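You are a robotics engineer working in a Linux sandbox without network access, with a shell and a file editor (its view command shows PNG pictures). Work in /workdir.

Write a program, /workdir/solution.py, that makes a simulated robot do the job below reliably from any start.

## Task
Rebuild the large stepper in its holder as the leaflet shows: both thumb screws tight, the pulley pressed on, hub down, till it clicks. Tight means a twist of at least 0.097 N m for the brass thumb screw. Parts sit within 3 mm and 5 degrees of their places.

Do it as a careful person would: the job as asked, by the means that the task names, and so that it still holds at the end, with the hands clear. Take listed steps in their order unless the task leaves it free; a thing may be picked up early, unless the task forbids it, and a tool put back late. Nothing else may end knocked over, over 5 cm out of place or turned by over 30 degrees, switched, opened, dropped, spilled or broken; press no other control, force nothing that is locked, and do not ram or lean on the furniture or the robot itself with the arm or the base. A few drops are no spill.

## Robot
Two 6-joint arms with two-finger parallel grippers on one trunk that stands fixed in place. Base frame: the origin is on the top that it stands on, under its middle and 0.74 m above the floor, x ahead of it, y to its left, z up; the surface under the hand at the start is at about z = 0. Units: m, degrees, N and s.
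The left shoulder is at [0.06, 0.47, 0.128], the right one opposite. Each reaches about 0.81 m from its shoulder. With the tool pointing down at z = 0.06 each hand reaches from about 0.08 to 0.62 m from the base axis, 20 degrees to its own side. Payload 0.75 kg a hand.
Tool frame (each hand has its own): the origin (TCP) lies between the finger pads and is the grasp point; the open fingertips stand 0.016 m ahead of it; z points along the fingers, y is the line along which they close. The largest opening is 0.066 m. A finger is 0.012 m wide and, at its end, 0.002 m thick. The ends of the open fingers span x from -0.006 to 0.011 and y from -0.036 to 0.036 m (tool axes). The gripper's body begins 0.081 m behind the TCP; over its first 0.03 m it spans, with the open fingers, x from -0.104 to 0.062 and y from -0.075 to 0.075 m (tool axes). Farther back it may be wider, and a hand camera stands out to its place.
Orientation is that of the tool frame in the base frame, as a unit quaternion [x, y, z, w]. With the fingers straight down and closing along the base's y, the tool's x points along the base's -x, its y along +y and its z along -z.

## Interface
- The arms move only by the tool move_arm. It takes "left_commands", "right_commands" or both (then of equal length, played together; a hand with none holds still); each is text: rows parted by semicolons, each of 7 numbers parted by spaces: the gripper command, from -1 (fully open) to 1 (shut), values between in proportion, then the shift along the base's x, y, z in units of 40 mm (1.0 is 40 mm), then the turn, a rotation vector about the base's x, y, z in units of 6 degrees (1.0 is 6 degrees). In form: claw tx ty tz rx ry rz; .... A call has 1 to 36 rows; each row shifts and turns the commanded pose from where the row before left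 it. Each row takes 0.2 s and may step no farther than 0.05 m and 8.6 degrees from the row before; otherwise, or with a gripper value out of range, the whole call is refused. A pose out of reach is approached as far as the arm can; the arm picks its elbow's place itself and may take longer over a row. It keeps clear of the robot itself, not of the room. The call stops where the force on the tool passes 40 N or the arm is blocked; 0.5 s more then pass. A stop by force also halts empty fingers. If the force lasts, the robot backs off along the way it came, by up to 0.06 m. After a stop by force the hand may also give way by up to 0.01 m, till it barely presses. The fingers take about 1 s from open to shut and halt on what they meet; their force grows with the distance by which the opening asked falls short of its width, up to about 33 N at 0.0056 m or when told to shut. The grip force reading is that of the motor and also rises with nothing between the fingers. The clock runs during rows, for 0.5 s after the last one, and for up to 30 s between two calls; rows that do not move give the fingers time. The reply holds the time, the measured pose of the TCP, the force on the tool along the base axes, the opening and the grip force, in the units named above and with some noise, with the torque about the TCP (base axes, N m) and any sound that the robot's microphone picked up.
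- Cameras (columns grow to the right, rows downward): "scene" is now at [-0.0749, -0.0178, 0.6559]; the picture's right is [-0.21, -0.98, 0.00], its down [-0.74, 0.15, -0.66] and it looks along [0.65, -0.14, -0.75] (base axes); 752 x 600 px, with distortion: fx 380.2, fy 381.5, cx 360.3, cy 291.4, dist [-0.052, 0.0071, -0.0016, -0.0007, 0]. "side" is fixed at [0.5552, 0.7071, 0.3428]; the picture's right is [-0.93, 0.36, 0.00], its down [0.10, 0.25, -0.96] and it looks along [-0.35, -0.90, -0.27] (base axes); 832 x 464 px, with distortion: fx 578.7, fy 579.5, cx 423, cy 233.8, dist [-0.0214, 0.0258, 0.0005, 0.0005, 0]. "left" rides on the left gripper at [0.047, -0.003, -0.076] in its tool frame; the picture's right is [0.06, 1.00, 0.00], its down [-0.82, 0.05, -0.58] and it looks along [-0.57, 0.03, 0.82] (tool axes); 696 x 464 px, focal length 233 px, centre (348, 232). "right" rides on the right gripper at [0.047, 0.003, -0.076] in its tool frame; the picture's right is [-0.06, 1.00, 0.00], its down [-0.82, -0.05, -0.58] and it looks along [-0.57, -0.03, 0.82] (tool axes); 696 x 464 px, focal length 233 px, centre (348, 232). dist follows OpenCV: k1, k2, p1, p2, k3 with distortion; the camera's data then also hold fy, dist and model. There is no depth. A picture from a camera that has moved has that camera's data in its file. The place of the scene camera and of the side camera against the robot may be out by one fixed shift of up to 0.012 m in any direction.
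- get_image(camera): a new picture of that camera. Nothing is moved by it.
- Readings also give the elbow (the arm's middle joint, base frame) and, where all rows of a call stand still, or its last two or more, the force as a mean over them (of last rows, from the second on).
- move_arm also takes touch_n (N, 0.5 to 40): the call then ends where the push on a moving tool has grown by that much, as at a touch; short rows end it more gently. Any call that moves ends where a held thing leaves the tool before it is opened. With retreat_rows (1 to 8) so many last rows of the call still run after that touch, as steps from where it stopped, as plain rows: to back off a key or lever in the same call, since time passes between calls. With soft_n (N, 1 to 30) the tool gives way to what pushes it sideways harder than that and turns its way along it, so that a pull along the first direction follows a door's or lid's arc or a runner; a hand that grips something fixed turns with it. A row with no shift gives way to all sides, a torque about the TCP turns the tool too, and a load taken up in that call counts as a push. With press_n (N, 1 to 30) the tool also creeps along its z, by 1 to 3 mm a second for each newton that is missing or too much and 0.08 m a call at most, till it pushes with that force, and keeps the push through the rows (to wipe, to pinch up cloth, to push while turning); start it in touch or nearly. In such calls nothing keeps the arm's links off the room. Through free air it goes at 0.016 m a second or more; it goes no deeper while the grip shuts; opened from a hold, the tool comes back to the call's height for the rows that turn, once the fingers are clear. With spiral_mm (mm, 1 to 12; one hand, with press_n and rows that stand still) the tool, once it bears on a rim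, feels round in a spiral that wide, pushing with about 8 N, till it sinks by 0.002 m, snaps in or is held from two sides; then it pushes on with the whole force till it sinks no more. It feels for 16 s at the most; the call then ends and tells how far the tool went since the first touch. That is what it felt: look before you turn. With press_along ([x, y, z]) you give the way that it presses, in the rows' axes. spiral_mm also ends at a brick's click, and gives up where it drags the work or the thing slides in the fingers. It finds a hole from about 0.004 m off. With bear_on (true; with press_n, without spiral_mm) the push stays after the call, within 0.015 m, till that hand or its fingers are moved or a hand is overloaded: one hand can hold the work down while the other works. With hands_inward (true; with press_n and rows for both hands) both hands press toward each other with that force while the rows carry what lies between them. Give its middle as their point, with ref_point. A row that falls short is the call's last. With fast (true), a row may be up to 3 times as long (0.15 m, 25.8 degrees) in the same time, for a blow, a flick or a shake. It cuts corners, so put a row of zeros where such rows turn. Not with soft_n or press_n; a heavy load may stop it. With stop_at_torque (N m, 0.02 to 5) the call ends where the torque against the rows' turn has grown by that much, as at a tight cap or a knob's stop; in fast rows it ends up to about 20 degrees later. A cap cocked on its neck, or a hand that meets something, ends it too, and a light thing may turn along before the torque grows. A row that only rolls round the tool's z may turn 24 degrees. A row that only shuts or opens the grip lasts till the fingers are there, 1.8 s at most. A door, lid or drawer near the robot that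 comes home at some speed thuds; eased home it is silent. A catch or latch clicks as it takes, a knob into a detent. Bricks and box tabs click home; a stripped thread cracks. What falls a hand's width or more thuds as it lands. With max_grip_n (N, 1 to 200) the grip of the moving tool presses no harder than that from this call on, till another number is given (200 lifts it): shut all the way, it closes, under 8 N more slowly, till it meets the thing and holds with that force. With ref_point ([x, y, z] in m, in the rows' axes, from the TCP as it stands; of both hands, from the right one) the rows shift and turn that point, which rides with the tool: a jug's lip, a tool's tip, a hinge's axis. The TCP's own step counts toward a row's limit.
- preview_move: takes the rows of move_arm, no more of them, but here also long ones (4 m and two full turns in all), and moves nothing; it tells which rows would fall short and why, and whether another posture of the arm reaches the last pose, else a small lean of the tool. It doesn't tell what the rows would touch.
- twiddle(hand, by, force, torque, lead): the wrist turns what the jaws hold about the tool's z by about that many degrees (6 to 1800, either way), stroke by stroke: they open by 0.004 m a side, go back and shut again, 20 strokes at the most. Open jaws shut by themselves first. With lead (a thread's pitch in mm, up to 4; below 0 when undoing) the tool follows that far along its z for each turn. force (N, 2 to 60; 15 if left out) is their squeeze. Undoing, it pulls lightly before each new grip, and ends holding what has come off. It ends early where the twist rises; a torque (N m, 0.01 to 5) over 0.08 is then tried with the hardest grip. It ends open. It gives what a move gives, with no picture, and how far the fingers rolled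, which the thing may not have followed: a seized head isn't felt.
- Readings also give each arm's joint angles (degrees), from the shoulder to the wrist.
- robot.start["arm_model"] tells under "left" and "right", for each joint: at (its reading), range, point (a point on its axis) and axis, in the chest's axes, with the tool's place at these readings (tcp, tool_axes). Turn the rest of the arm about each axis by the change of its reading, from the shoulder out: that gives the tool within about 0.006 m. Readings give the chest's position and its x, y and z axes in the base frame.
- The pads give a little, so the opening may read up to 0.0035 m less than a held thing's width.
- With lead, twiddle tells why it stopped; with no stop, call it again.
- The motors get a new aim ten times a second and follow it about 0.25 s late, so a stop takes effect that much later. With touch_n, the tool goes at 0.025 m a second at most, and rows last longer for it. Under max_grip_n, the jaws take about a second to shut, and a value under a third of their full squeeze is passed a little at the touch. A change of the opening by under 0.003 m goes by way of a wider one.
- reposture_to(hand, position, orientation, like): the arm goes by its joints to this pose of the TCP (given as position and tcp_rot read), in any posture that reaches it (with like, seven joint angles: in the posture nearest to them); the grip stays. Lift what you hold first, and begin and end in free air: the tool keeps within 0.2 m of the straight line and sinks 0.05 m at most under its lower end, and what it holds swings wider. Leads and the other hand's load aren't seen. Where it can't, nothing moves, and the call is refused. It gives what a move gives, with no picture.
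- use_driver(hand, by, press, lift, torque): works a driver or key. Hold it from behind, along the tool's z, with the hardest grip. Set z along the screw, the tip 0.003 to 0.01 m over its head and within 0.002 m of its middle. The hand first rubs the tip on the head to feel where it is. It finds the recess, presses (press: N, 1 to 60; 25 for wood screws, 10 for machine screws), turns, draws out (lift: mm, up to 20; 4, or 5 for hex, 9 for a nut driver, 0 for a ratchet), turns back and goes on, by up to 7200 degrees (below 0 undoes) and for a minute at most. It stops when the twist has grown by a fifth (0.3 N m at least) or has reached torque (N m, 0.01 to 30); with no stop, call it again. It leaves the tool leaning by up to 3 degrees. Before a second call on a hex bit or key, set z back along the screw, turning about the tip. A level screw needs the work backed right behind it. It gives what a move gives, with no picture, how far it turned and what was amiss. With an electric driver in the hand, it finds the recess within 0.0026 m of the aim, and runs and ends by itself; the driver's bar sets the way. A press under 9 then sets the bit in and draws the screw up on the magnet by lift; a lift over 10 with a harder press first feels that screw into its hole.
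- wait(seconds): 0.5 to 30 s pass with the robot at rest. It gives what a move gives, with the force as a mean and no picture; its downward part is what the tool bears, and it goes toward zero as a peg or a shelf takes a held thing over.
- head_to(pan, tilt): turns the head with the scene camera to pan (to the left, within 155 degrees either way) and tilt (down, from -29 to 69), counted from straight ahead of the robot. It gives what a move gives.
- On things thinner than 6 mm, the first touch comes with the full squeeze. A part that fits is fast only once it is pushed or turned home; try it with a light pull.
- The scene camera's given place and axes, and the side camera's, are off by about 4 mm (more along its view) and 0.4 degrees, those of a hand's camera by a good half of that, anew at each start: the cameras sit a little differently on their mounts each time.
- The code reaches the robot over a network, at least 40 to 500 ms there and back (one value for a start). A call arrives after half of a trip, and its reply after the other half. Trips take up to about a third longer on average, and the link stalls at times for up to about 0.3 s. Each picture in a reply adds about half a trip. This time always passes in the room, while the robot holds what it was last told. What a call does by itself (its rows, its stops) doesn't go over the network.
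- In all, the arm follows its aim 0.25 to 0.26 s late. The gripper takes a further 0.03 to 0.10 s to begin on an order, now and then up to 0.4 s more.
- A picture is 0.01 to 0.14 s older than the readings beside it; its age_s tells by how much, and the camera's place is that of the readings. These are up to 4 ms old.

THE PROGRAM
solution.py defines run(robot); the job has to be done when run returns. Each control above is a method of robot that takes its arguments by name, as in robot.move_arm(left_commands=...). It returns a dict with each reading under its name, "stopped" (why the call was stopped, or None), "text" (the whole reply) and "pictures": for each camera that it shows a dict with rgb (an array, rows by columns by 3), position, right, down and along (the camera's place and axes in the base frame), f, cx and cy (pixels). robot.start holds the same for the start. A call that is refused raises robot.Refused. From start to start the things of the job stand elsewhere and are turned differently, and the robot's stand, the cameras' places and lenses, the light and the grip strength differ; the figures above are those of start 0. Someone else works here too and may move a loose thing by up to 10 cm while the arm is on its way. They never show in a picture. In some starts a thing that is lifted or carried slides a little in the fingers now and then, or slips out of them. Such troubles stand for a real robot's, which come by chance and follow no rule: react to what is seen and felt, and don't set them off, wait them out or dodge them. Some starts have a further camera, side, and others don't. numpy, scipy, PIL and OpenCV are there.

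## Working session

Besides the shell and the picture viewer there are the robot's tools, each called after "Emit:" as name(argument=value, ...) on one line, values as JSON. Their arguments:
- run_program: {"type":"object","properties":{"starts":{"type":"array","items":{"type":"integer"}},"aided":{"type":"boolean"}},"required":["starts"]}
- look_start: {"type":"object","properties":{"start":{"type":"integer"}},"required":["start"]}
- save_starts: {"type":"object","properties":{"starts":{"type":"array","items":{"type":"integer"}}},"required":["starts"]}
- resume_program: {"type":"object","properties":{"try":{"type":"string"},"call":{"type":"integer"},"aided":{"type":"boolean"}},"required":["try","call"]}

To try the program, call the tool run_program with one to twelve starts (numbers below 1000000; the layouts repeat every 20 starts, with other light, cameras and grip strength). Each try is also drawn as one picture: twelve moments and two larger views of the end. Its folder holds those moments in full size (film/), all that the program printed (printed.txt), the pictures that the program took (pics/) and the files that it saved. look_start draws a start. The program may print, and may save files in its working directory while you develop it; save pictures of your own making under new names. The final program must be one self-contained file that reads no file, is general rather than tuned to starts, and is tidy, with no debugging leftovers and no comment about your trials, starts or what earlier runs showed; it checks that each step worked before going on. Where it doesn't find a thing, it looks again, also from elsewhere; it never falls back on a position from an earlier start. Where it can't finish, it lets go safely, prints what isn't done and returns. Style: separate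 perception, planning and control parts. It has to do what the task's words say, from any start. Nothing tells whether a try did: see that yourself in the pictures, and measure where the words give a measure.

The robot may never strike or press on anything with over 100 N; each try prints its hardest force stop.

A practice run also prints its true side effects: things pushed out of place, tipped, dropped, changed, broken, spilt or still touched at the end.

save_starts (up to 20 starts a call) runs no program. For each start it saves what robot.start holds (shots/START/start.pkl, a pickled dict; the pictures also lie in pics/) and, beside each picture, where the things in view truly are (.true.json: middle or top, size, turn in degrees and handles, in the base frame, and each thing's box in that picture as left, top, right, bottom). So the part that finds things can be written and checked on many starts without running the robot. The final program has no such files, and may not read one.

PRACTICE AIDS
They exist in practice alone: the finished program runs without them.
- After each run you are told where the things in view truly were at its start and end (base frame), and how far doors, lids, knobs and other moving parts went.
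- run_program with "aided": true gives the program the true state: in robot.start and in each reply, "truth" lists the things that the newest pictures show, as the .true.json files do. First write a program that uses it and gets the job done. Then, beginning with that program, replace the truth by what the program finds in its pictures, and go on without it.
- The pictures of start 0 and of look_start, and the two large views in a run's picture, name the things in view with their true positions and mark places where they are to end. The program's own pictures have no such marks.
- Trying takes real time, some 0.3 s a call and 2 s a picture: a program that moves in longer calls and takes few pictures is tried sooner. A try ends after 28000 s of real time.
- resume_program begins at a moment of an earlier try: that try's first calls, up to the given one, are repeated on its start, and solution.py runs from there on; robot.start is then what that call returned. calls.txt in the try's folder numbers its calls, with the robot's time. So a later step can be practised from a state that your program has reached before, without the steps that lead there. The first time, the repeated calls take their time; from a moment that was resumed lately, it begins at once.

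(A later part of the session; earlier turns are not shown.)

```bash
cd /workdir && cat src/h_control.py dev/hooks.py dev/plantest.py dev/lib.py dev/show.py dev/zoom.py
```

```text
# =============================================================================
# Control: moving a soft arm to where it is wanted
# =============================================================================
class Trouble(Exception):
    """A step didn't work."""


def claw_for(opening):
    return float(np.clip(1 - 2 * opening / FULL_OPENING, -1, 1))


class Slack:
    """A Kalman filter for how far the joints come to rest behind their aim."""
    AIM, CENTRE, FRICTION, SAG = (slice(k, k + 6) for k in (0, 6, 12, 18))
    GIVE = np.array([0, 2.2, 1.6, 3.3, 3.3, 0]) * DEG       # for each kg of load and m of lever

    def __init__(self, linkage):
        self.linkage, self.load = linkage, 0.0
        self.state = np.r_[np.zeros(12), 0.25, 0.68, 0.4, 0.09, 0.08, 0.25, 0, 1.9, 1.5, 1.8, 1.8, 0] * DEG
        self.P = np.diag(np.r_[np.zeros(6), np.full(6, 0.08), 0.04, 0.1, 0.06, 0.03, 0.03, 0.04, 0, 0.3, 0.4, 0.8, 0.8, 0] * DEG) ** 2

    def terms(self, angles, heading):
        """The lag as a matrix on the state, and the part of it that the load adds."""
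        axes, jacobian = self.linkage.forward(angles)[:3, :3], self.linkage.jacobian(angles)
        lever = axes[2] @ jacobian[:3]
        by_aim = -np.linalg.pinv(jacobian, 1e-3) @ np.block([[axes.T, np.zeros((3, 3))], [np.zeros((3, 3)), np.eye(3)]])
        return np.hstack([by_aim, np.eye(6), np.diag(heading), np.diag(lever)]), self.load * self.GIVE * lever

    def lag(self, angles, heading):
        """heading: the way that each joint turned last, or zero for one that is to stay without creeping."""
        matrix, by_load = self.terms(angles, heading)
        return matrix @ self.state + by_load

    def doubt_aim(self):
        self.P[self.AIM], self.P[:, self.AIM] = 0, 0
        self.P[self.AIM, self.AIM] = spread((4, 4, 8), 1)

    def drift(self, amount):
        self.P[self.AIM, self.AIM] += spread(0.03, 0.01)
        self.P[self.CENTRE, self.CENTRE] += np.eye(6) * amount ** 2

    def learn(self, angles, heading, lag, moved):
        """Takes in the lag of the joints that moved. Gives how far the robot's aim lies from the one kept here."""
        matrix, by_load = self.terms(angles, heading)
        matrix, surprise = matrix[moved], (lag - by_load - matrix @ self.state)[moved]
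        noise = matrix[:, self.AIM] @ spread(0.8, 0.08) @ matrix[:, self.AIM].T + np.eye(len(matrix)) * (0.08 * DEG) ** 2
        expected = matrix @ self.P @ matrix.T + noise
        expected *= max(1.0, surprise @ np.linalg.solve(expected, surprise) / 16)
        gain = self.P @ matrix.T @ np.linalg.inv(expected)
        self.state += gain @ surprise
        self.P -= gain @ matrix @ self.P
        offset, self.state[self.AIM] = self.state[self.AIM].copy(), 0
        return offset


class Arm:
    """Drives one hand. Rows are steps from the robot's last aim, so that aim is kept here."""
    MOST_ROWS = 36
    GRID = 0.1 * MM         # the robot keeps its aim to this
    DEAD = 0.05 * DEG       # a joint is left alone for less than this
    STICKY = np.array([0.25, 0.1, 0.25, 0, 0, 0]) * DEG     # and a large one for less than this, if others can make up
    CARE = 1 / np.r_[0.3 * MM, 0.3 * MM, 2 * MM, 0.7 * DEG, 0.7 * DEG, 0.3 * DEG]

    def __init__(self, robot, hand):
        self.robot, self.hand, self.linkage = robot, hand, hand.linkage
        self.claw = -1.0
        self.slack = Slack(self.linkage)
        self.reply, self.heard = robot.start, ""
        self.guess_aim()

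    def reading(self, what):
        return np.asarray(self.reply[f"{self.hand.name}_{what}"])

    def guess_aim(self):
        self.aim = self.linkage.forward(self.hand.angles + self.slack.lag(self.hand.angles, np.zeros(6)))
        self.slack.doubt_aim()

    def note(self, reply):
        self.reply = reply
        self.heard += " ".join(line for line in reply["text"].splitlines() if line.startswith("heard"))
        self.hand.note_reading(read_pose(reply, self.hand.name))
        self.hand.opening = float(self.reading("opening"))
        return reply

    def send(self, aims, still=0):
        """Plays aims as rows, as many as each needs, and then rows that stand still."""
        rows = []
        for aim in aims:
            start = self.aim
            count = int(max(np.linalg.norm((aim - start)[:3, 3]) / 0.048,
                            np.linalg.norm(rotation_vector(aim @ inverse(start))) / (8.4 * DEG))) + 1
            for share in np.arange(1, count + 1) / count:
                goal = blend(start, aim, share)
                shift = np.round((goal - self.aim)[:3, 3] / self.GRID) * self.GRID
                rows.append(np.r_[shift / 0.04, rotation_vector(goal @ inverse(self.aim)) / (6 * DEG)])
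                self.aim = pose(self.aim[:3, 3] + shift, goal[:3, :3])
        self.play(rows + [np.zeros(6)] * still)

    def play(self, rows, **options):
        for part in np.array_split(rows, (len(rows) - 1) // self.MOST_ROWS + 1):
            text = "; ".join(" ".join(f"{value:.5f}" for value in (self.claw, *row)) for row in part)
            if self.note(self.robot.move_arm(**{self.hand.name + "_commands": text}, **options))["stopped"]:
                self.guess_aim()
                raise Trouble(f"the {self.hand.name} arm was stopped: {self.reply['stopped']}")

    def follow_angles(self, targets, still=1, free=True):
        """Takes the joints through angles, aiming past each by its slack. free: nothing is being touched."""
        start = passed = self.hand.angles
        heading, stretch, doubled, aims = np.zeros(6), np.zeros(6), np.zeros(6, bool), []
        for target in targets:
            step = np.where(np.abs(target - passed) > self.DEAD, target - passed, 0)
            back = step * heading < 0
            stretch, doubled = np.where(back, 0, stretch) + np.abs(step), doubled | back
            heading, passed = np.where(step, np.sign(step), heading), passed + step
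            aims.append(self.linkage.forward(passed + self.slack.lag(passed, heading)))
        self.send(aims, still)
        self.slack.drift(0.02 * DEG + 0.002 * np.linalg.norm(self.hand.angles - start))
        moved = stretch > np.where(doubled, 2.0, 0.4) * DEG
        if free and moved.any():
            offset = self.slack.learn(self.hand.angles, heading, self.linkage.solve(self.aim) - self.hand.angles, moved)
            self.aim = pose(offset[:3]) @ self.aim @ turn(offset[3:])

    def paced(self, corners, step):
        """Joint angles along straight lines through true poses, at most step apart and closer at the ends."""
        lengths = [max(np.linalg.norm((B - A)[:3, 3]) / step, np.linalg.norm(rotation_vector(B @ inverse(A))) / (7.5 * DEG), 1e-6)
                   for A, B in zip(corners, corners[1:])]
        marks = np.r_[0, np.cumsum(lengths)]
        paces = np.ones(int(np.ceil(marks[-1])))
        if len(paces) > 2 and step > 5 * MM:
            paces = np.r_[0.4, paces[1:], 0.5, 0.25]
        places = np.interp(np.cumsum(paces) / paces.sum() * marks[-1], marks, np.arange(len(corners)))
        numbers = np.minimum(places.astype(int), len(corners) - 2)
        return [self.hand.angles_for(blend(corners[k], corners[k + 1], place - k)) for k, place in zip(numbers, places)]

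    def travel(self, goal, load=()):
        """Up, across and down, with a pause before each change of way so that the joints catch up."""
        route = plan_route(self.hand, goal, load)
        up, across = self.paced([self.hand.T, route[0]], 0.025), self.paced(route, 0.04)
        self.follow_angles(up + across + across[-1:] * 2 + self.paced([route[-1], goal], 0.025), still=2)

    def move(self, goal, step=0.01, **options):
        self.follow_angles(self.paced([self.hand.T, goal], step), **options)

    def bring(self, work, goal, step=0.008, **options):
        """Brings work, a frame that rides with the tool, to the goal. The wrist makes up for joints that stay."""
        hand = self.hand
        riding = inverse(hand.T) @ work
        target = hand.angles_for(goal @ inverse(riding))
        stays = np.abs(target - hand.angles) < self.STICKY
        motion = self.CARE[:, None] * (adjoint(inverse(riding)) @ self.linkage.jacobian(target))
        target[~stays] += np.linalg.lstsq(motion[:, ~stays], motion[:, stays] @ (target - hand.angles)[stays], rcond=None)[0]
        target[stays] = hand.angles[stays]
        self.move(hand.pose_for(target), step, **options)

    def relax(self):
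        """Stays where it is and stops pushing."""
        self.follow_angles([self.hand.angles], still=0)

    def set_opening(self, opening, squeeze=200):
        self.claw = claw_for(opening)
        self.play([np.zeros(6)], max_grip_n=squeeze)

    def roll(self, angle, pace=23 * DEG, still=0):
        """Turns the last joint alone."""
        count = int(np.ceil(abs(angle) / pace))
        self.play([np.r_[0, 0, 0, self.aim[:3, 2] * angle / count / (6 * DEG)]] * count + [np.zeros(6)] * still)
        self.aim = self.aim @ turn(Z * angle)

    def twist(self, readings=1):
        """The torque that the wrist keeps up about the tool's axis, N m, as a mean of so many readings."""
        torques = [self.reading("wrist_torque")]
        for _ in range(readings - 1):
            self.play([np.zeros(6)])
            torques.append(self.reading("wrist_torque"))
        return -float(np.mean(torques, axis=0) @ self.hand.T[:3, 2])

# ---------------- dev hooks (never in the final file) ----------------
import pickle, time, traceback, functools, io, base64, zlib
np.set_printoptions(precision=2, suppress=True, linewidth=220)
U6 = np.r_[[MM]*3, [DEG]*3]
OUT = open('trace.txt', 'w'); RESUME = None
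class Rec:
    def __init__(s, robot):
        s._r = robot; s.start = robot.start; s.Refused = robot.Refused; s.log = []; s.truth = {}; s.t = 0; s.dbg = []
        s._note('start', {}, robot.start)
    def _note(s, name, kw, r):
        n = len(s.log); e = dict(r); e['pictures'] = {}
        for c, p in r['pictures'].items():
            e['pictures'][c] = {k: v for k, v in p.items() if k != 'rgb'}
            if SAVE: cv2.imwrite('im%03d_%s.png' % (n, c), np.asarray(p['rgb'])[..., ::-1])
        e['call'] = name; e['kw'] = kw; s.log.append(e); s.t = r.get('t', s.t)
        if r.get('truth'):
            s.truth = {}
            for t in r['truth']: s.truth.setdefault(t['name'], []).append(t)
        if r.get('stopped'): say('STOP', r['stopped'][:250])
        extra = [l for l in r.get('text', '').split('\n') if l and not l.startswith(('t:', 'left', 'right', 'chest', 'head', 'truth', 'stopped'))]
        extra += [l for l in r.get('text', '').split('\n') if l.startswith(('left ', 'right ')) and 'joints allow' not in l]
        if extra and name != 'get_image' and name != 'start': say('TEXT', extra)
    def __getattr__(s, name):
        if name.startswith('__'): raise AttributeError(name)
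        def f(**kw):
            r = getattr(s._r, name)(**kw); s._note(name, kw, r); return r
        return f
REC = None; SAVE = True; JOB = None
def say(*a): print('[%3d %4.0f]' % ((len(REC.log) - 1, REC.t) if REC else (0, 0)), *a, flush=True, file=OUT)
def hook(cls, name, before=None, after=None):
    if not hasattr(cls, name): return
    f = getattr(cls, name)
    @functools.wraps(f)
    def g(*a, **k):
        if before: before(*a, **k)
        r = f(*a, **k)
        if after: after(r, *a, **k)
        return r
    setattr(cls, name, g)
def off_seat(thing, T):
    rel = inverse(JOB.seat(thing)) @ T; y = yaw_of(rel)
    return to_twist(rel @ turn(-Z * (np.round(y / np.pi) * np.pi if thing.kind.symmetry else y))) / U6
def _acc(eyes, hand, thing, fit):
    seen = hand.camera().inverse() @ thing.estimate()
    rel = ''
    try:
        e = off_seat(thing, hand.camera().T @ fit.T)
        if np.linalg.norm(e[:2]) < 20: rel = ' seat%s' % np.round(e, 1)
    except Exception: pass
    if fit.visible > 0: say('   %s %-13s sup %.2f vis %3.0f sur %.1f %s d%s%s' % (hand.name[0], thing.kind.name, fit.support, fit.visible, fit.surprise, 'ok ' if merit(fit) >= Eyes.CONVINCING else 'meh' if merit(fit) >= Eyes.PASSABLE and fit.visible > 40 else 'BAD', np.round(to_twist(inverse(seen.T) @ fit.T) / U6, 1), rel))
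    REC.dbg.append(dict(n=len(REC.log) - 1, cam=hand.name, kind=thing.kind.name, T=fit.T, prior=seen.T, cov=eyes.belief.covariance(seen), sup=fit.support, tool=inverse(hand.camera().T) @ hand.T, opening=hand.opening,
                        others=[(o.kind.name, inverse(hand.camera().T) @ o.T) for o in eyes.things if o.found and o is not thing]))
hook(Eyes, 'accept', before=_acc)
def _sent(r, arm, *a, **k):
    say(' move %s pos %s lag %s F %s open %.1f' % (arm.hand.name[0], np.round(arm.hand.T[:3, 3] * 1e3, 1), (arm.linkage.solve(arm.aim) - arm.hand.angles) / DEG, arm.reading('contact_force'), arm.hand.opening * 1e3))
hook(Arm, 'send', after=_sent)
def _followed(r, arm, targets, still=1, **k):
    step = still * MM; G = arm.hand.pose_for(targets[-1]); T = arm.hand.T; b = unit((G[:3, 3] - arm.linkage.shoulder) * [1, 1, 0]); d = (carry(T, Z * .017) - carry(G, Z * .017)) / MM
    say('  miss %s step %.0f free %d rad %.1f tan %.1f z %.1f turn %.2f' % (arm.hand.name[0], step / MM, k.get('free', True), d @ b, d @ np.cross(Z, b), d[2], np.linalg.norm(rotation_vector(T @ inverse(G))) / DEG))
hook(Arm, 'follow_angles', after=_followed)
hook(Arm, 'roll', after=lambda r, arm, angle, *a, **k: say('ROLL %.0f twist %.3f lag %s pos %s open %.1f grip %.1f F %s' % (angle / DEG, arm.twist(), (arm.linkage.solve(arm.aim) - arm.hand.angles) / DEG, np.round(arm.hand.T[:3, 3] * 1e3, 1), arm.hand.opening * 1e3, arm.reading('grasp_force'), arm.reading('contact_force'))))
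def _plan(p, job, thing, *a, **k):
    say('PLAN', thing.kind.name, p.hand.name, 'tilt %.0f cost %.2f yaw %.0f' % (180 - tilt_of(p.grip) / DEG, p.cost, p.yaw / DEG), np.round(p.hand.angles_for(thing.T @ p.grip) / DEG))
hook(Job, 'plan', after=_plan)
hook(Job, 'lower', after=lambda r, job, hand, thing, goal, *a, **k: say('LOWER', thing.kind.name, 'to', np.round(off_seat(thing, goal)[:3], 1), 'got', np.round(off_seat(thing, thing.T), 1)))
hook(Job, 'settle', before=lambda job, thing, *a, **k: say('SETTLE', thing.kind.name, np.round(off_seat(thing, thing.T), 1)))
for _n in [n for n in vars(Job) if n in ('install', 'inspect', 'pick', 'set_in', 'let_go', 'tighten', 'press_home', 'stand_up', 'put_down', 'recover', 'relay')]:
    hook(Job, _n, before=lambda *a, _n=_n, **k: say('==', _n, [x.kind.name for x in a if isinstance(x, Thing)]))
hook(Trouble, '__init__', before=lambda t, *a: say('TROUBLE', *a))
class _P(pickle.Pickler):
    def persistent_id(s, o):
        if o is REC: return 'REC'
        if o is REC.start: return 'START'
        if isinstance(o, (type, Kind)): return next((k for k, v in globals().items() if v is o), None)
class _U(pickle.Unpickler):
    def persistent_load(s, k): return REC.start if k == 'START' else globals()[k]
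def _check(job, step):
    with open('check%03d.pkl' % (len(REC.log) - 1), 'wb') as f: _P(f).dump(vars(job))
hook(Job, 'do', before=_check)
_init = Job.__init__
def _new(job, robot):
    global JOB; JOB = job
    if RESUME: vars(job).update(_U(io.BytesIO(zlib.decompress(base64.b64decode(RESUME)))).load())
    else: _init(job, robot)
Job.__init__ = _new
_run = run
def run(robot):
    global REC
    REC = Rec(robot); t0 = time.time()
    try: _run(REC)
    except Exception: say(traceback.format_exc()); print(traceback.format_exc()[-600:])
    finally:
        if SAVE: pickle.dump((REC.log, REC.dbg), open('log.pkl', 'wb'))
        for h in JOB.hands: say(h.name, 'offsets', JOB.belief.values[h.name, 'offsets'] / DEG, 'slack', JOB.arms[h].slack.state[6:] / DEG)
        print('END steps %d calls %d robot %.0f s real %.0f s cpu %.0f s' % (len(JOB.done), len(REC.log), REC.t, time.time() - t0, time.process_time()))
from stest import *
for s in [int(a) for a in sys.argv[1:]]:
    st,pic,tr=case(s); r=R(pic); r.start=st
    if s>=200:
        for c in ('left','right'): st['pictures'][c]['rgb']=cv2.imread(f'/workdir/runs/015_start{s}/im000_{c}.png')[...,::-1]
    job=Job(r); job.survey.from_head(0); out=[]; t0=time.time()
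    if s<200: job.survey.clutter=[]
    for th in job.things: th.identified=True
    def show(p,T): return '%s %3.0f/%3.0f %.1f'%(p.hand.name[0],slant(T@p.grip.T)/DEG*-np.sign((T@p.grip.T)[2,0]+1e-9),slant(p.grip.T)/DEG,p.cost)
    for th in job.things[1:]:
        if not th.found: continue
        o=th.kind.name[:4]+'*'*bool(job.over_motor(th))
        for k in range(4):
            P=job.planner(th); p=P.transfer(th.T)
            if p: o+=' '+show(p,th.T); break
            p=P.relay(th.T)
            if not p: o+=' NONE!!'; break
            c,g=P.putting(p.hand,p.grip.T,p.grip.width); o+=' RELAY %s ->%s t%.0f (%.0f)'%(show(p,th.T),g[:3,3].round(2).tolist(),tilt_of(g)/DEG,slant(g@p.grip.T)/DEG); th.set_loose(g,spread(1,1))
        out.append(o); th.set_loose(job.seat(th),spread(1,1)); th.identified=True; job.settle(th)
    tw=[plan_twist(job.hands,x,job.obstacles(but=x)) for x in job.screws if x.found]
    print('%2d'%s,' | '.join(out),[(t[1].name[0],int(t[3]/DEG+.5)) if t else None for t in tw],len(job.survey.places),len(job.survey.clutter),'%.1fs'%(time.time()-t0),flush=True)
import sys,glob,pickle,json,time; sys.path.insert(0,'/workdir/dev')
for _f in sorted(glob.glob('/workdir/src/*.py')): exec(compile(open(_f).read(),_f,'exec'))
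from mont import *
np.set_printoptions(precision=2,suppress=True,linewidth=220)
KINDS={k.name:k for k in (HOLDER,REAR_CAP,STATOR,ROTOR,FRONT_CAP,SCREW,PULLEY)}
U6=np.r_[[MM]*3,[DEG]*3]
def load(run): return pickle.load(open(f'/workdir/runs/{run}/log.pkl','rb'))
def view_of(run,L,n,cam=None):
    cam=cam or list(L[n]['pictures'])[0]; c=dict(L[n]['pictures'][cam]); c['rgb']=cv2.imread(f'/workdir/runs/{run}/im%03d_%s.png'%(n,cam))[...,::-1]; return View(c)
def screens_of(d):
    return [(fingers_shape(d['opening']),d['tool'],.8*MM)]+[(KINDS[k].shape,T,0.) for k,T in d['others'] if np.linalg.norm(T[:3,3]-d['T'][:3,3])<.12]
def overlay(run,L,D,n,size=500,r=None,dots=True):
    v=view_of(run,L,n); ds=[(d,trace(v,KINDS[d['kind']].shape,d['T'],screens_of(d))) for d in D if d['n']==n]
    ds=[x for x in ds if len(x[1].pixels)]
    px=np.vstack([t.pixels for d,t in ds if d['kind']!='holder' or len(ds)==1] or [np.array([[0,0],[696,464]])]); c=(px.max(0)+px.min(0))/2
    r=r or (px.max(0)-px.min(0)).max()/2+25; z=size/2/r
    im=crop((255*(v.rgb[...,::-1]/255)**0.7).astype(np.uint8),*c,r,z)
    for d,t in ds if dots else ():
        for p,w in zip(t.pixels,t.weights): cv2.circle(im,tuple(((p-c+r)*z*16).astype(int)),14,(0,255,0) if d['sup']>.55 else (0,0,255),-1,cv2.LINE_AA,4)
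    return im
def rows_of(text): return np.array([[float(x) for x in r.split()] for r in text.split(';')])
def aims(L,h):
    """integrated commanded pose per call; segment number grows at each reset"""
    A=read_pose(L[0],h); seg=0
    for n,e in enumerate(L):
        t=e['kw'].get(h+'_commands'); mine=t or e['kw'].get('hand')==h
        if t:
            for r in rows_of(t): A=pose(A[:3,3]+r[1:4]*.04,(turn(r[4:]*6*DEG)@A)[:3,:3])
        if mine:
            if e['stopped'] or not t or 'press_n' in e['kw']: A=read_pose(e,h); seg+=1
            yield n,e,A,seg
def plot(series,out='/workdir/v/a.png',cols=3,W=520,H=300):
    ims=[]
    for title,x,y,c in series:
        im=np.full((H,W,3),255,np.uint8); x,y=np.array(x,float),np.array(y,float); x0,x1,y0,y1=x.min(),x.max(),y.min(),y.max()
        for a,b,k in zip(x,y,np.broadcast_to(c,x.shape)): cv2.circle(im,(int(10+(a-x0)/(x1-x0+1e-9)*(W-20)),int(H-10-(b-y0)/(y1-y0+1e-9)*(H-30))),2,[(200,0,0),(0,0,220),(0,150,0),(0,150,200),(150,0,150),(0,0,0)][int(k)%6],-1)
        cv2.putText(im,'%s x[%.2f %.2f] y[%.2f %.2f]'%(title,x0,x1,y0,y1),(3,12),0,.45,(0,0,0),1); cv2.rectangle(im,(0,0),(W-1,H-1),(0,0,0)); ims.append(im)
    mont(ims,cols,out)
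from lib import *
run=sys.argv[1]; L,D=load(run); ns=[int(x) for x in sys.argv[2:] if x[0].isdigit()]
if 'full' in sys.argv: ims=[(255*(view_of(run,L,n).rgb[...,::-1]/255)**.7).clip(0,255).astype(np.uint8) for n in ns]
else: ims=[overlay(run,L,D,n,dots='raw' not in sys.argv,size=450 if len(ns)>4 else 600) for n in ns]
mont(ims,min(len(ims),4 if len(ns)>4 and 'full' not in sys.argv else 2),labels=ns)
from lib import *
run=sys.argv[1]; L,D=load(run); kind=sys.argv[2]; ns=[int(x) for x in sys.argv[3:]]
ims=[]
for n in ns:
    v=view_of(run,L,n); d=[d for d in D if d['n']==n and kind in d['kind']][0]
    t=trace(v,KINDS[d['kind']].shape,d['T'],screens_of(d)); c=(t.pixels.max(0)+t.pixels.min(0))/2; r=(t.pixels.max(0)-t.pixels.min(0)).max()/2+14; z=225/r
    for dots in (0,1):
        im=crop((255*(v.rgb[...,::-1]/255).clip(0,1)**0.7).astype(np.uint8),*c,r,z)
        if dots:
            for p in t.pixels: cv2.circle(im,tuple(((p-c+r)*z*16).astype(int)),16,(0,0,255),-1,cv2.LINE_AA,4)
        ims.append(im)
mont(ims,4,labels=[n for n in ns for _ in (0,1)])
```

```bash
cd /workdir && cat src/j_job.py
```

```text
# =============================================================================
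# The job, part 1: getting about, finding the parts and handling them
# =============================================================================
class Bench:
    """The robot at its table, with all that it believes about the things there."""

    def __init__(self, robot):
        self.robot, self.belief = robot, Belief()
        self.hands = [Hand(self.belief, name, robot.start) for name in ("left", "right")]
        self.arms = {hand: Arm(robot, hand) for hand in self.hands}
        self.things = [Thing(self.belief, kind)
                       for kind in (HOLDER, REAR_CAP, STATOR, ROTOR, FRONT_CAP, SCREW, SCREW, PULLEY)]
        self.holder, self.rear, self.stator, self.rotor, self.front, *self.screws, self.pulley = self.things
        self.eyes = Eyes(robot, self.belief, self.things)
        self.survey = Survey(robot, self.belief, self.things)
        self.parked, self.calibrated, self.sleeves = set(), set(), []
        self.motor_checked = False
        self.in_work = None     # the part last reached for
        for hand in self.hands:
            self.eyes.calibrate_mount(View(robot.start["pictures"][hand.name]), hand)

    # ---- where the parts belong ----
    def built(self):
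        """The holder and what sits in it, from the top down."""
        return [thing for thing in self.things[::-1] if thing.seated] + [self.holder]

    def guide(self, thing):
        return {REAR_CAP: self.holder, STATOR: self.rear, ROTOR: self.stator, FRONT_CAP: self.stator,
                SCREW: self.front, PULLEY: self.rotor}[thing.kind]

    def seat(self, thing, guide=None):
        guide = guide or self.guide(thing)
        while guide is not self.holder and not guide.seated:
            guide = self.guide(guide)
        across = SCREW_HOLES[self.screws.index(thing)] if thing.kind is SCREW else (0, 0)
        return guide.T @ pose(np.r_[across, thing.kind.seat - guide.kind.seat] * MM)

    def height(self, thing):
        """How far a part stands above its seat, in mm."""
        return (inverse(self.seat(thing)) @ thing.T)[2, 3] / MM

    def over_motor(self, thing):
        """Whether any of a part is over the holder's frame."""
        return np.abs(carry(inverse(self.holder.T) @ thing.T, np.vstack(thing.shape.skin))[:, :2]).max(axis=1).min() < 45 * MM

    def shake(self):
        """Allows that a touch has moved what is built."""
        for thing in self.built():
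            thing.loosen(*{HOLDER: (0.15, 0.1), REAR_CAP: (1, 0.2), FRONT_CAP: (1, 1)}.get(thing.kind, (0, 0.3)))

    # ---- getting about ----
    def held_by(self, hand):
        return [thing for thing in self.things if thing.parent is hand]

    def obstacles(self, but=None):
        bodies = [(carry(thing.T, corners), 0.0 if thing.identified else 4 * MM)
                  for thing in self.things if thing.found and thing is not but and not thing.held for corners in thing.shape.skin]
        fixed = [carry(T, SLEEVE.skin[0]) for T in self.sleeves] + self.survey.clutter
        return Obstacles(bodies + [(corners, 0.0) for corners in fixed], self.survey.leaflet)

    def planner(self, thing):
        return Planner(self.hands, thing.kind, self.seat(thing), self.obstacles(but=thing), self.survey.places)

    def travel(self, hand, goal):
        self.parked.discard(hand)
        self.arms[hand].travel(goal, [carry(inverse(hand.T) @ thing.T, np.vstack(thing.shape.skin)) for thing in self.held_by(hand)])

    def park(self, but=None):
        for hand in self.hands:
            if hand is not but and hand not in self.parked:
                side = np.sign(hand.linkage.shoulder[1])
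                self.travel(hand, pose((0.33, 0.30 * side, 0.25)) @ tool_pose(-side * 30 * DEG, 0))
                self.parked.add(hand)

    def call_on(self, hand):
        """Clears the other hand away. A hand's first looks, and the first after a trouble, are at the motor."""
        self.park(but=hand)
        if hand not in self.calibrated or not self.motor_checked:
            self.check_motor(hand)
        return self.arms[hand]

    def nearest_hand(self, point):
        return min(self.hands, key=lambda hand: np.linalg.norm(point - hand.linkage.shoulder))

    # ---- looking ----
    def view(self, hand, point, distance, swings=range(-90, 91, 30)):
        """Takes a hand's camera to where it sees a point. Gives whether it could."""
        goal, cost = plan_viewpoint(hand, point, distance + 0.08 * len(self.held_by(hand)), self.obstacles(), swings)
        if cost < np.inf:
            self.travel(hand, goal)
        return cost < np.inf

    def watch(self, hand, things):
        """A look that has to show the first of the things. Gives those that it shows."""
        seen = self.eyes.look(hand, things)
        if things[0] not in seen:
            raise Trouble(f"the {things[0].kind.name} isn't where it should be")
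        return seen

    def find(self, thing):
        """Looks over the table from the head, and then with each hand from several places, till the thing shows."""
        self.park()
        for pan in 0, 20, -20:
            if not thing.found:
                self.survey.from_head(pan)
        for x, y in itertools.product((0.27, 0.48), (0.05, -0.05, 0.25, -0.25)) if self.survey.leaflet else ():
            point = np.array([x, y, 0.0])
            hand = self.nearest_hand(point)
            if not thing.found:
                self.park(but=hand)
                if self.view(hand, point, 0.2):
                    self.survey.from_hand(self.eyes.picture(hand), hand)
        if not thing.found:
            self.survey.refuted.clear()
            raise Trouble(f"the {thing.kind.name} isn't to be seen")

    def inspect(self, hand, thing):
        """Makes sure from close by of a thing that was seen from afar."""
        point = thing.middle
        point[2] = max(carry(thing.T, Z * 0.7 * thing.kind.height * MM)[2], BOARD_HEIGHT + 0.7 * thing.kind.height * MM)
        for swings, margin in ((-30, 0, 30), 0.02), ((60, 90), 0.015), ((-60, -90), 0.0):
            if self.view(hand, point, 0.075, swings) and self.eyes.identify(hand, thing, margin):
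                return self.eyes.assume_level(thing)
        self.survey.refute(thing)
        raise Trouble(f"the {thing.kind.name} isn't where it was seen")

    def check_motor(self, hand):
        """Looks at what is built from several sides, which also shows the arm's errors."""
        built, seen = self.built(), set()
        middle = carry(self.holder.T, Z * MM * max(thing.kind.seat + thing.kind.height for thing in built) / 2)
        for swings, distance in ((-60, -45, -30), 0.15), ((30, 45, 60), 0.12), ((-15, 0, 15), 0.10):
            if self.view(hand, middle, distance, swings):
                seen.update(self.eyes.look(hand, built[::-1]))
            missing = [] if self.held_by(hand) else [
                thing for k, thing in enumerate(built[:-1])
                if thing not in seen and (thing.kind is SCREW or not seen.intersection(built[:k]))]
            if hand in self.calibrated and self.holder in seen and not missing:
                break
        if self.holder not in seen:
            self.holder.lose()
            raise Trouble("the holder isn't where it was seen")
        self.holder.identified = self.motor_checked = True
        self.calibrated.add(hand)
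        for thing in missing:
            self.doubt(thing)
        if missing:
            raise Trouble(f"the {missing[0].kind.name} has left its place")

    def doubt(self, thing):
        """A part is no longer known to be where it was. Over the motor it is looked for there first."""
        if not self.over_motor(thing):
            return thing.lose()
        T = self.seat(thing) @ turn(Z * yaw_of(inverse(self.seat(thing)) @ thing.T)) if thing.held else thing.T
        thing.set_loose(T, spread((4, 4, 8), 6))

    # ---- taking and leaving ----
    def align(self, hand, work, goal, watched, across, along, enough=lambda: False):
        """Brings the frame work() to goal(), looks and corrects till it is within so many mm."""
        for _ in range(3):
            if enough():
                return
            self.arms[hand].bring(work(), goal())
            self.watch(hand, watched)
            error = to_twist(inverse(goal()) @ work())
            if np.linalg.norm(error[:2]) + abs(error[5]) * 15 * MM < across * MM and abs(error[2]) < along * MM:
                return

    def align_grip(self, hand, thing, grip, above, watched, across, along):
        touch = pose(grip.touch, thing.T[:3, :3].T)
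        self.align(hand, lambda: hand.T @ inverse(grip.T) @ touch, lambda: raised(thing.T @ touch, above),
                   [thing, *watched], across, along)

    def reach_for(self, hand, thing, grip, opening, watched=()):
        """Comes down on a thing from above till it lies between the open fingers."""
        above = overhang(thing.shape, thing.T, thing.T @ grip.T) + 5 * MM
        self.arms[hand].claw = claw_for(opening)
        self.travel(hand, raised(thing.T @ grip.T, above + 0.015))
        self.watch(hand, [thing, *watched])
        self.align_grip(hand, thing, grip, above, watched, 2.2, 4)
        self.align_grip(hand, thing, grip, 0.0, watched, 1.6, 1.5)

    def pick(self, thing, plan):
        hand, arm, kind = plan.hand, self.call_on(plan.hand), thing.kind
        self.in_work = thing
        self.reach_for(hand, thing, plan.grip, plan.grip.approach_opening)
        arm.set_opening(0)
        if abs(hand.opening - plan.grip.width + MM) > 4 * MM:
            raise Trouble(f"the fingers missed the {kind.name}")
        if thing.shape is SLEEVED_SCREW:
            self.sleeves.append(thing.T)
            thing.shape = kind.shape
        thing.attach(hand, spread(1.2, 1.5))
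        arm.slack.load, arm.heard = kind.mass, ""
        arm.move(raised(hand.T, (45 if kind is SCREW else 25) * MM), 0.008)
        thing.loosen(1, 2)
        self.check_hold(hand, thing)

    def check_hold(self, hand, thing, others=()):
        if hand.opening < 3 * MM:
            raise Trouble(f"the {thing.kind.name} has left the fingers")
        thing.loosen(0.2, 0.3)
        return self.watch(hand, [thing, *others])

    def let_go(self, hand, thing):
        """Opens the fingers and draws them clear of a thing."""
        arm = self.arms[hand]
        arm.slack.load = 0.0
        arm.relax()
        arm.set_opening(release_opening(hand.opening + MM))
        arm.move(raised(hand.T, overhang(thing.shape, thing.T, hand.T) + 0.02), 0.008)

    def put_down(self, hand, thing):
        """Leaves a held part where it can be taken again: on the table, or a screw in its sleeve."""
        arm = self.arms[hand]
        putting = self.planner(thing).putting(hand, inverse(thing.T) @ hand.T, hand.opening)
        if putting:
            goal, rim = putting[1], 0.0
        elif thing.kind is SCREW and self.sleeves:
            sleeve = self.sleeves.pop()
            goal, rim = standing(*sleeve[:3, 3], yaw_of(thing.T)), 34 * MM
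        else:
            raise Trouble(f"there is no place to put the {thing.kind.name}")
        self.travel(hand, raised(goal, rim + 0.025) @ inverse(thing.T) @ hand.T)
        self.check_hold(hand, thing)
        self.align(hand, lambda: thing.T, lambda: raised(goal, rim + 0.008), [thing], 1.0 if rim else 3, 3)
        arm.bring(thing.T, raised(goal, -4 * MM), 0.003, free=False)
        thing.attach(None, spread(2, 3))
        self.let_go(hand, thing)
        self.watch(hand, [thing])
        self.eyes.assume_level(thing)

    def make_sure_of(self, thing):
        if not thing.found:
            self.find(thing)
        if not thing.identified:
            plan = self.planner(thing).transfer(thing.T)
            hand = plan.hand if plan else self.nearest_hand(thing.middle)
            self.call_on(hand)
            self.inspect(hand, thing)

    def shift(self, thing):
        """Moves a part to a better place on the table, and stands it up if that can be done."""
        if not thing.held:
            self.make_sure_of(thing)
            plan = self.planner(thing).relay(thing.T)
            if plan is None:
                raise Trouble(f"no hand can take the {thing.kind.name}")
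            self.pick(thing, plan)
        self.put_down(thing.parent, thing)

    def recover(self):
        """Draws the hands back, with what they still hold, and looks over the table anew."""
        for hand, arm in self.arms.items():
            for thing in self.held_by(hand):
                thing.loosen(2, 3)
                if hand.opening < 3 * MM:
                    self.doubt(thing)
                    self.in_work = None
            if not self.held_by(hand):
                arm.slack.load = 0.0
                if arm.claw > 0.99:
                    arm.set_opening(release_opening(hand.opening + 0.005))
            if hand not in self.parked:
                arm.move(raised(hand.T, 0.04), 0.006)
        if self.in_work and self.in_work.found and not self.in_work.parent:
            self.doubt(self.in_work)
        self.in_work, self.motor_checked = None, False
        self.park()
        self.survey.from_head(0)


# =============================================================================
# The job, part 2: building the motor
# =============================================================================
class Job(Bench):
    TRIES = 6                   # at each step
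    PECKS = 8                   # at each gate
    PITCH = 0.8                 # mm, of a thumb screw
    RUN_DOWN = 2240 * DEG       # takes a screw that rests on its thread just down to the cap
    STROKE = 320 * DEG
    TIGHT = 0.097               # N m

    def __init__(self, robot):
        super().__init__(robot)
        self.turns_left, self.twists, self.free_twists = {}, {}, {hand: [] for hand in self.hands}
        self.clicked = False
        self.setbacks = Counter()

    # ---- setting a part in ----
    def sits(self, thing):
        """Whether a part is down on its seat, and turned so that the screws can pass."""
        kind, off = thing.kind, inverse(self.seat(thing)) @ thing.T
        askew = abs(wrap(yaw_of(off), 2 * np.pi / kind.symmetry)) if kind.symmetry else 0.0
        return (abs(self.height(thing)) < (8 if kind is SCREW else np.clip(kind.gates[-1] / 2, 1.6, 3))
                and np.linalg.norm(off[:2, 3]) < 3 * MM and tilt_of(off) < 5 * DEG
                and askew < (1.8 if kind is STATOR else 4) * DEG and (self.clicked or kind is not PULLEY))

    def settle(self, thing):
        """Takes in that a part sits on its seat: level, at its height and within its play."""
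        guide, seat, kind = self.guide(thing), self.seat(thing), thing.kind
        lean, depth = {SCREW: (0.3, 20), ROTOR: (0.4, 0.1)}.get(kind, (0.1, 0.1))
        thing.attach(guide, spread(1, 1) if kind is SCREW else spread(0.3, 0.3))
        yaw = yaw_of(inverse(seat) @ thing.T)
        thing.relabel(turn(-Z * (np.round(yaw / np.pi) * np.pi if kind.symmetry else yaw)))
        sitting = inverse(guide.T) @ seat @ turn(Z * yaw_of(inverse(seat) @ thing.T))
        self.belief.update(self.belief.get(thing), sitting, np.linalg.inv(spread((kind.play, kind.play, depth), (lean, lean, 1e3))))

    def lower(self, hand, thing, goal):
        """Lowers a held part towards a goal where it may meet something, and looks how far it got."""
        self.arms[hand].bring(thing.T, goal, 0.003, free=False)
        self.shake()
        self.check_hold(hand, thing, self.built())

    def pass_gate(self, hand, thing, gate, over):
        """Pecks at an opening till a held part has entered it; over(height, aside) gives poses on its axis."""
        inside = lambda: self.height(thing) < max(gate - 2.5, 1.3)
        for peck in range(self.PECKS):
            aside = 0.7 * (peck > 1) * np.array([np.cos(2.4 * peck), np.sin(2.4 * peck)])
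            if peck or gate == thing.kind.gates[0]:
                self.align(hand, lambda: thing.T, lambda: over(gate + 5, aside), [thing, *self.built()], 1.3, 3.5, inside)
            elif self.height(thing) > gate + 9:
                self.lower(hand, thing, over(gate + 4))
            if not inside():
                self.lower(hand, thing, over(gate - 6, aside))
            if inside():
                return
        raise Trouble(f"the {thing.kind.name} doesn't go in")

    def thread(self, screw):
        """Takes in that a screw passes through its hole in the front cap."""
        point = self.front.estimate().inverse() @ screw.estimate() @ pose(Z * (SCREW.gates[0] - 3 - self.height(screw)) * MM)
        miss = np.r_[np.array(SCREW_HOLES[self.screws.index(screw)]) * MM - point.T[:2, 3], 0]
        if np.linalg.norm(miss) > 6 * MM:
            raise Trouble("the thumb screw isn't in its hole")
        self.belief.update(point, pose(miss) @ point.T, np.diag([1, 1, 0, 0, 0, 0]) / (0.4 * MM) ** 2)

    def pass_stator(self, hand, screw, yaw):
        """Steers the loose front cap, by the screw that is in it, till the stator's hole takes the screw."""
        gate, lead = SCREW.gates[1], np.zeros(3)
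        over = lambda height: pose(lead) @ self.seat(screw, self.stator) @ pose(Z * height * MM) @ turn(Z * yaw)
        self.thread(screw)
        self.lower(hand, screw, over(gate + 5))
        for _ in range(2 * self.PECKS):
            self.thread(screw)
            if self.height(screw) < gate - 2.5:
                return
            around = self.stator.T[:3, :3] @ unit([1, -1, 0])
            askew = around * (around @ (self.seat(screw, self.stator) - self.seat(screw))[:3, 3])
            if np.linalg.norm(askew) < 0.6 * MM and self.height(screw) > gate + 1.5:
                lead = 0.5 * lead
                self.lower(hand, screw, over(gate - 5))
            else:
                lead = askew + unit(askew) * min(np.linalg.norm(askew), 0.7 * MM)
                self.lower(hand, screw, over(gate + 4))
        raise Trouble("the thumb screw doesn't go into the stator")

    def press_home(self, hand, pulley, over):
        """Presses harder and harder till the click is heard."""
        for depth in 5, 9, 13, 17, 22:
            if "snap" not in self.arms[hand].heard:
                self.lower(hand, pulley, over(-depth))
        self.clicked = "snap" in self.arms[hand].heard

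    def set_in(self, hand, thing, yaw):
        kind = thing.kind
        over = lambda height, aside=(0, 0): self.seat(thing) @ pose(np.r_[aside, height] * MM) @ turn(Z * yaw)
        self.travel(hand, over(kind.gates[0] + ARRIVAL) @ inverse(thing.T) @ hand.T)
        if len(self.check_hold(hand, thing, self.built())) < 2:
            raise Trouble("the holder isn't where it was")
        for gate in kind.gates[:1 if kind is SCREW else None]:
            self.pass_gate(hand, thing, gate, over)
        if kind is SCREW:
            self.pass_stator(hand, thing, yaw)
            for height in 20, 1:
                self.lower(hand, thing, over(height))
                self.thread(thing)
        elif kind is PULLEY:
            self.press_home(hand, thing, over)
        elif self.height(thing) > 1:
            self.lower(hand, thing, over(-5))

    def install(self, thing):
        """Takes a part one move nearer to its seat: onto it, or else to where it can be taken well."""
        if not thing.held:
            self.make_sure_of(thing)
            if self.sits(thing):
                return self.settle(thing)
            plan = self.planner(thing).transfer(thing.T)
            if plan is None:
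                self.setbacks[self.install, thing] += 0.5
                return self.shift(thing)
            self.pick(thing, plan)
        hand = thing.parent
        cost, yaw = self.planner(thing).setting(hand, inverse(thing.T) @ hand.T, hand.opening)
        if cost == np.inf or (thing.tries >= 2 and thing.kind is not SCREW):
            self.setbacks[self.install, thing] += 0.5
            return self.put_down(hand, thing)
        thing.tries += 1
        self.call_on(hand)
        self.in_work = thing
        self.set_in(hand, thing, yaw)
        thing.attach(None, spread(0.7, 1.0))
        if thing.kind is SCREW:
            self.settle(thing)
        self.let_go(hand, thing)
        self.shake()
        self.watch(hand, [thing] + [other for other in self.built() if other is not thing])
        if not self.sits(thing):
            thing.attach(None, 0.0)
            raise Trouble(f"the {thing.kind.name} isn't down on its seat")
        if not thing.seated:
            self.settle(thing)
        self.turns_left[thing] = self.RUN_DOWN
        self.twists.pop(thing, None)

    # ---- tightening ----
    def grip_head(self, hand, screw, stance, roll, squeeze):
        """Takes hold of a screw's head with the wrist rolled to that angle. The wrist rolls there above the shaft."""
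        arm = self.arms[hand]
        roll -= hand.angles_for(screw.T @ twist_grip(*stance, 0.0, 0.0).T)[5]
        grip = twist_grip(*stance, roll, 1.5 if squeeze < 20 else PAD_MIDDLE)
        back = hand.angles_for(screw.T @ grip.T)[5] - hand.angles[5]
        if np.linalg.norm((hand.T - screw.T @ grip.T)[:3, 3]) > 0.015:
            self.reach_for(hand, screw, grip, TWIST_OPENING, [self.front])
        else:
            if abs(back) > 5 * DEG:
                arm.move(raised(hand.T, 0.022), 0.008, still=0)
                arm.roll(back)
                self.align_grip(hand, screw, grip, 0.014, [self.front], 2.6, 6)
            self.align_grip(hand, screw, grip, 0.0, [self.front], 1.6, 2)
        arm.set_opening(0, squeeze)
        if abs(hand.opening - grip.width + MM) > 3 * MM:
            raise Trouble("the fingers missed the thumb screw")

    def leave_head(self, hand, screw):
        self.arms[hand].set_opening(TWIST_OPENING)
        self.belief.loosen(screw, spread((0, 0, 0.7), 0))
        self.shake()

    def run_down(self, hand, screw, stance):
        """Spins a screw in with long strokes. The grip is light, so that it slips once the head is down."""
        arm = self.arms[hand]
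        while self.turns_left[screw] > 10 * DEG:
            stroke = min(self.STROKE, self.turns_left[screw])
            self.grip_head(hand, screw, stance, -self.STROKE / 2, 10)
            self.turns_left[screw] -= stroke
            arm.roll(stroke, still=1)
            self.free_twists[hand].append(arm.twist())
            self.leave_head(hand, screw)

    def firm_turn(self, hand, screw, stance):
        """One hard grip, turned in short steps till the screw resists. Gives the twist that it then takes."""
        arm, free, resisted = self.arms[hand], np.mean(self.free_twists[hand] or [0.1]), []
        self.grip_head(hand, screw, stance, hand.angles[5] if hand.angles[5] < 30 * DEG else -self.STROKE / 2, 200)
        for _ in range(6):
            arm.roll(20 * DEG, 5 * DEG)
            twist = arm.twist(3) - free
            resisted = resisted + [twist] if twist > self.TIGHT / 2 else []
            if len(resisted) == 2:
                break
        self.leave_head(hand, screw)
        return max(resisted, default=0.0)

    def tighten(self, screw):
        plan = plan_twist(self.hands, screw, self.obstacles(but=screw))
        if plan is None:
            raise Trouble("no hand can turn the thumb screw")
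        _, hand, *stance = plan
        arm, twists = self.call_on(hand), []
        self.turns_left.setdefault(screw, 0.0)
        self.run_down(hand, screw, stance)
        for _ in range(8):
            twist = self.firm_turn(hand, screw, stance)
            twists += [twist] * (twist > 0)
            if len(twists) >= 3 and (max(twists) >= self.TIGHT or len(twists) == 5):
                self.twists[screw] = max(twists)
                return arm.move(raised(hand.T, 0.03), 0.008)
            if not twists and self.height(screw) > 1.3:
                self.turns_left[screw] = (self.height(screw) - 0.7) / self.PITCH * 2 * np.pi
                break
        raise Trouble("the thumb screw doesn't get tight")

    # ---- the order of things ----
    def finish(self, holder):
        self.park(but=self.nearest_hand(holder.middle))
        self.check_motor(self.nearest_hand(holder.middle))

    def steps_left(self):
        """The leaflet's steps that aren't done, each as a method and its part."""
        return ([(self.install, thing) for thing in self.things[1:-1] if not thing.seated]
                + [(self.tighten, screw) for screw in self.screws if screw not in self.twists or not screw.seated]
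                + [(self.install, self.pulley)] * (not self.pulley.seated))

    def next_step(self):
        if not self.holder.found:
            return self.find, self.holder
        steps = self.steps_left()
        if not steps:
            return None if self.motor_checked else (self.finish, self.holder)
        in_the_way = [thing for thing in self.things[1:] if thing is not steps[0][1]
                      and thing.found and not thing.seated and (thing.held or self.over_motor(thing))]
        return (self.shift, in_the_way[0]) if in_the_way else steps[0]

    def attempt(self, method, *arguments):
        try:
            method(*arguments)
        except (Trouble, self.robot.Refused) as trouble:
            print("Trouble:", trouble)
            return False
        return True

    def run(self):
        fine = True
        while (step := self.next_step()) and self.setbacks[step] < self.TRIES:
            left = len(self.steps_left())
            fine = self.attempt(*step) if fine else self.attempt(self.recover)
            self.setbacks[step] += 0.1 if fine else 1
            self.motor_checked &= not left or bool(self.steps_left())
        self.wind_up()

    def wind_up(self):
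        """Leaves nothing in the hands, draws them clear and tells what isn't done."""
        for hand in self.hands:
            for thing in self.held_by(hand):
                if not self.attempt(self.put_down, hand, thing) and thing.held:
                    print(f"The {thing.kind.name} is still in the {hand.name} hand.")
            if not self.held_by(hand) and self.arms[hand].claw > 0.99:
                self.attempt(self.arms[hand].set_opening, release_opening(hand.opening + 0.005))
        self.attempt(self.park)
        for method, thing in self.steps_left():
            print(f"Not done: {method.__name__} the {thing.kind.name}.")
        for twist in self.twists.values():
            if twist < self.TIGHT:
                print(f"A thumb screw is down, but its twist read only {twist:.3f} N m.")


def run(robot):
    Job(robot).run()
```

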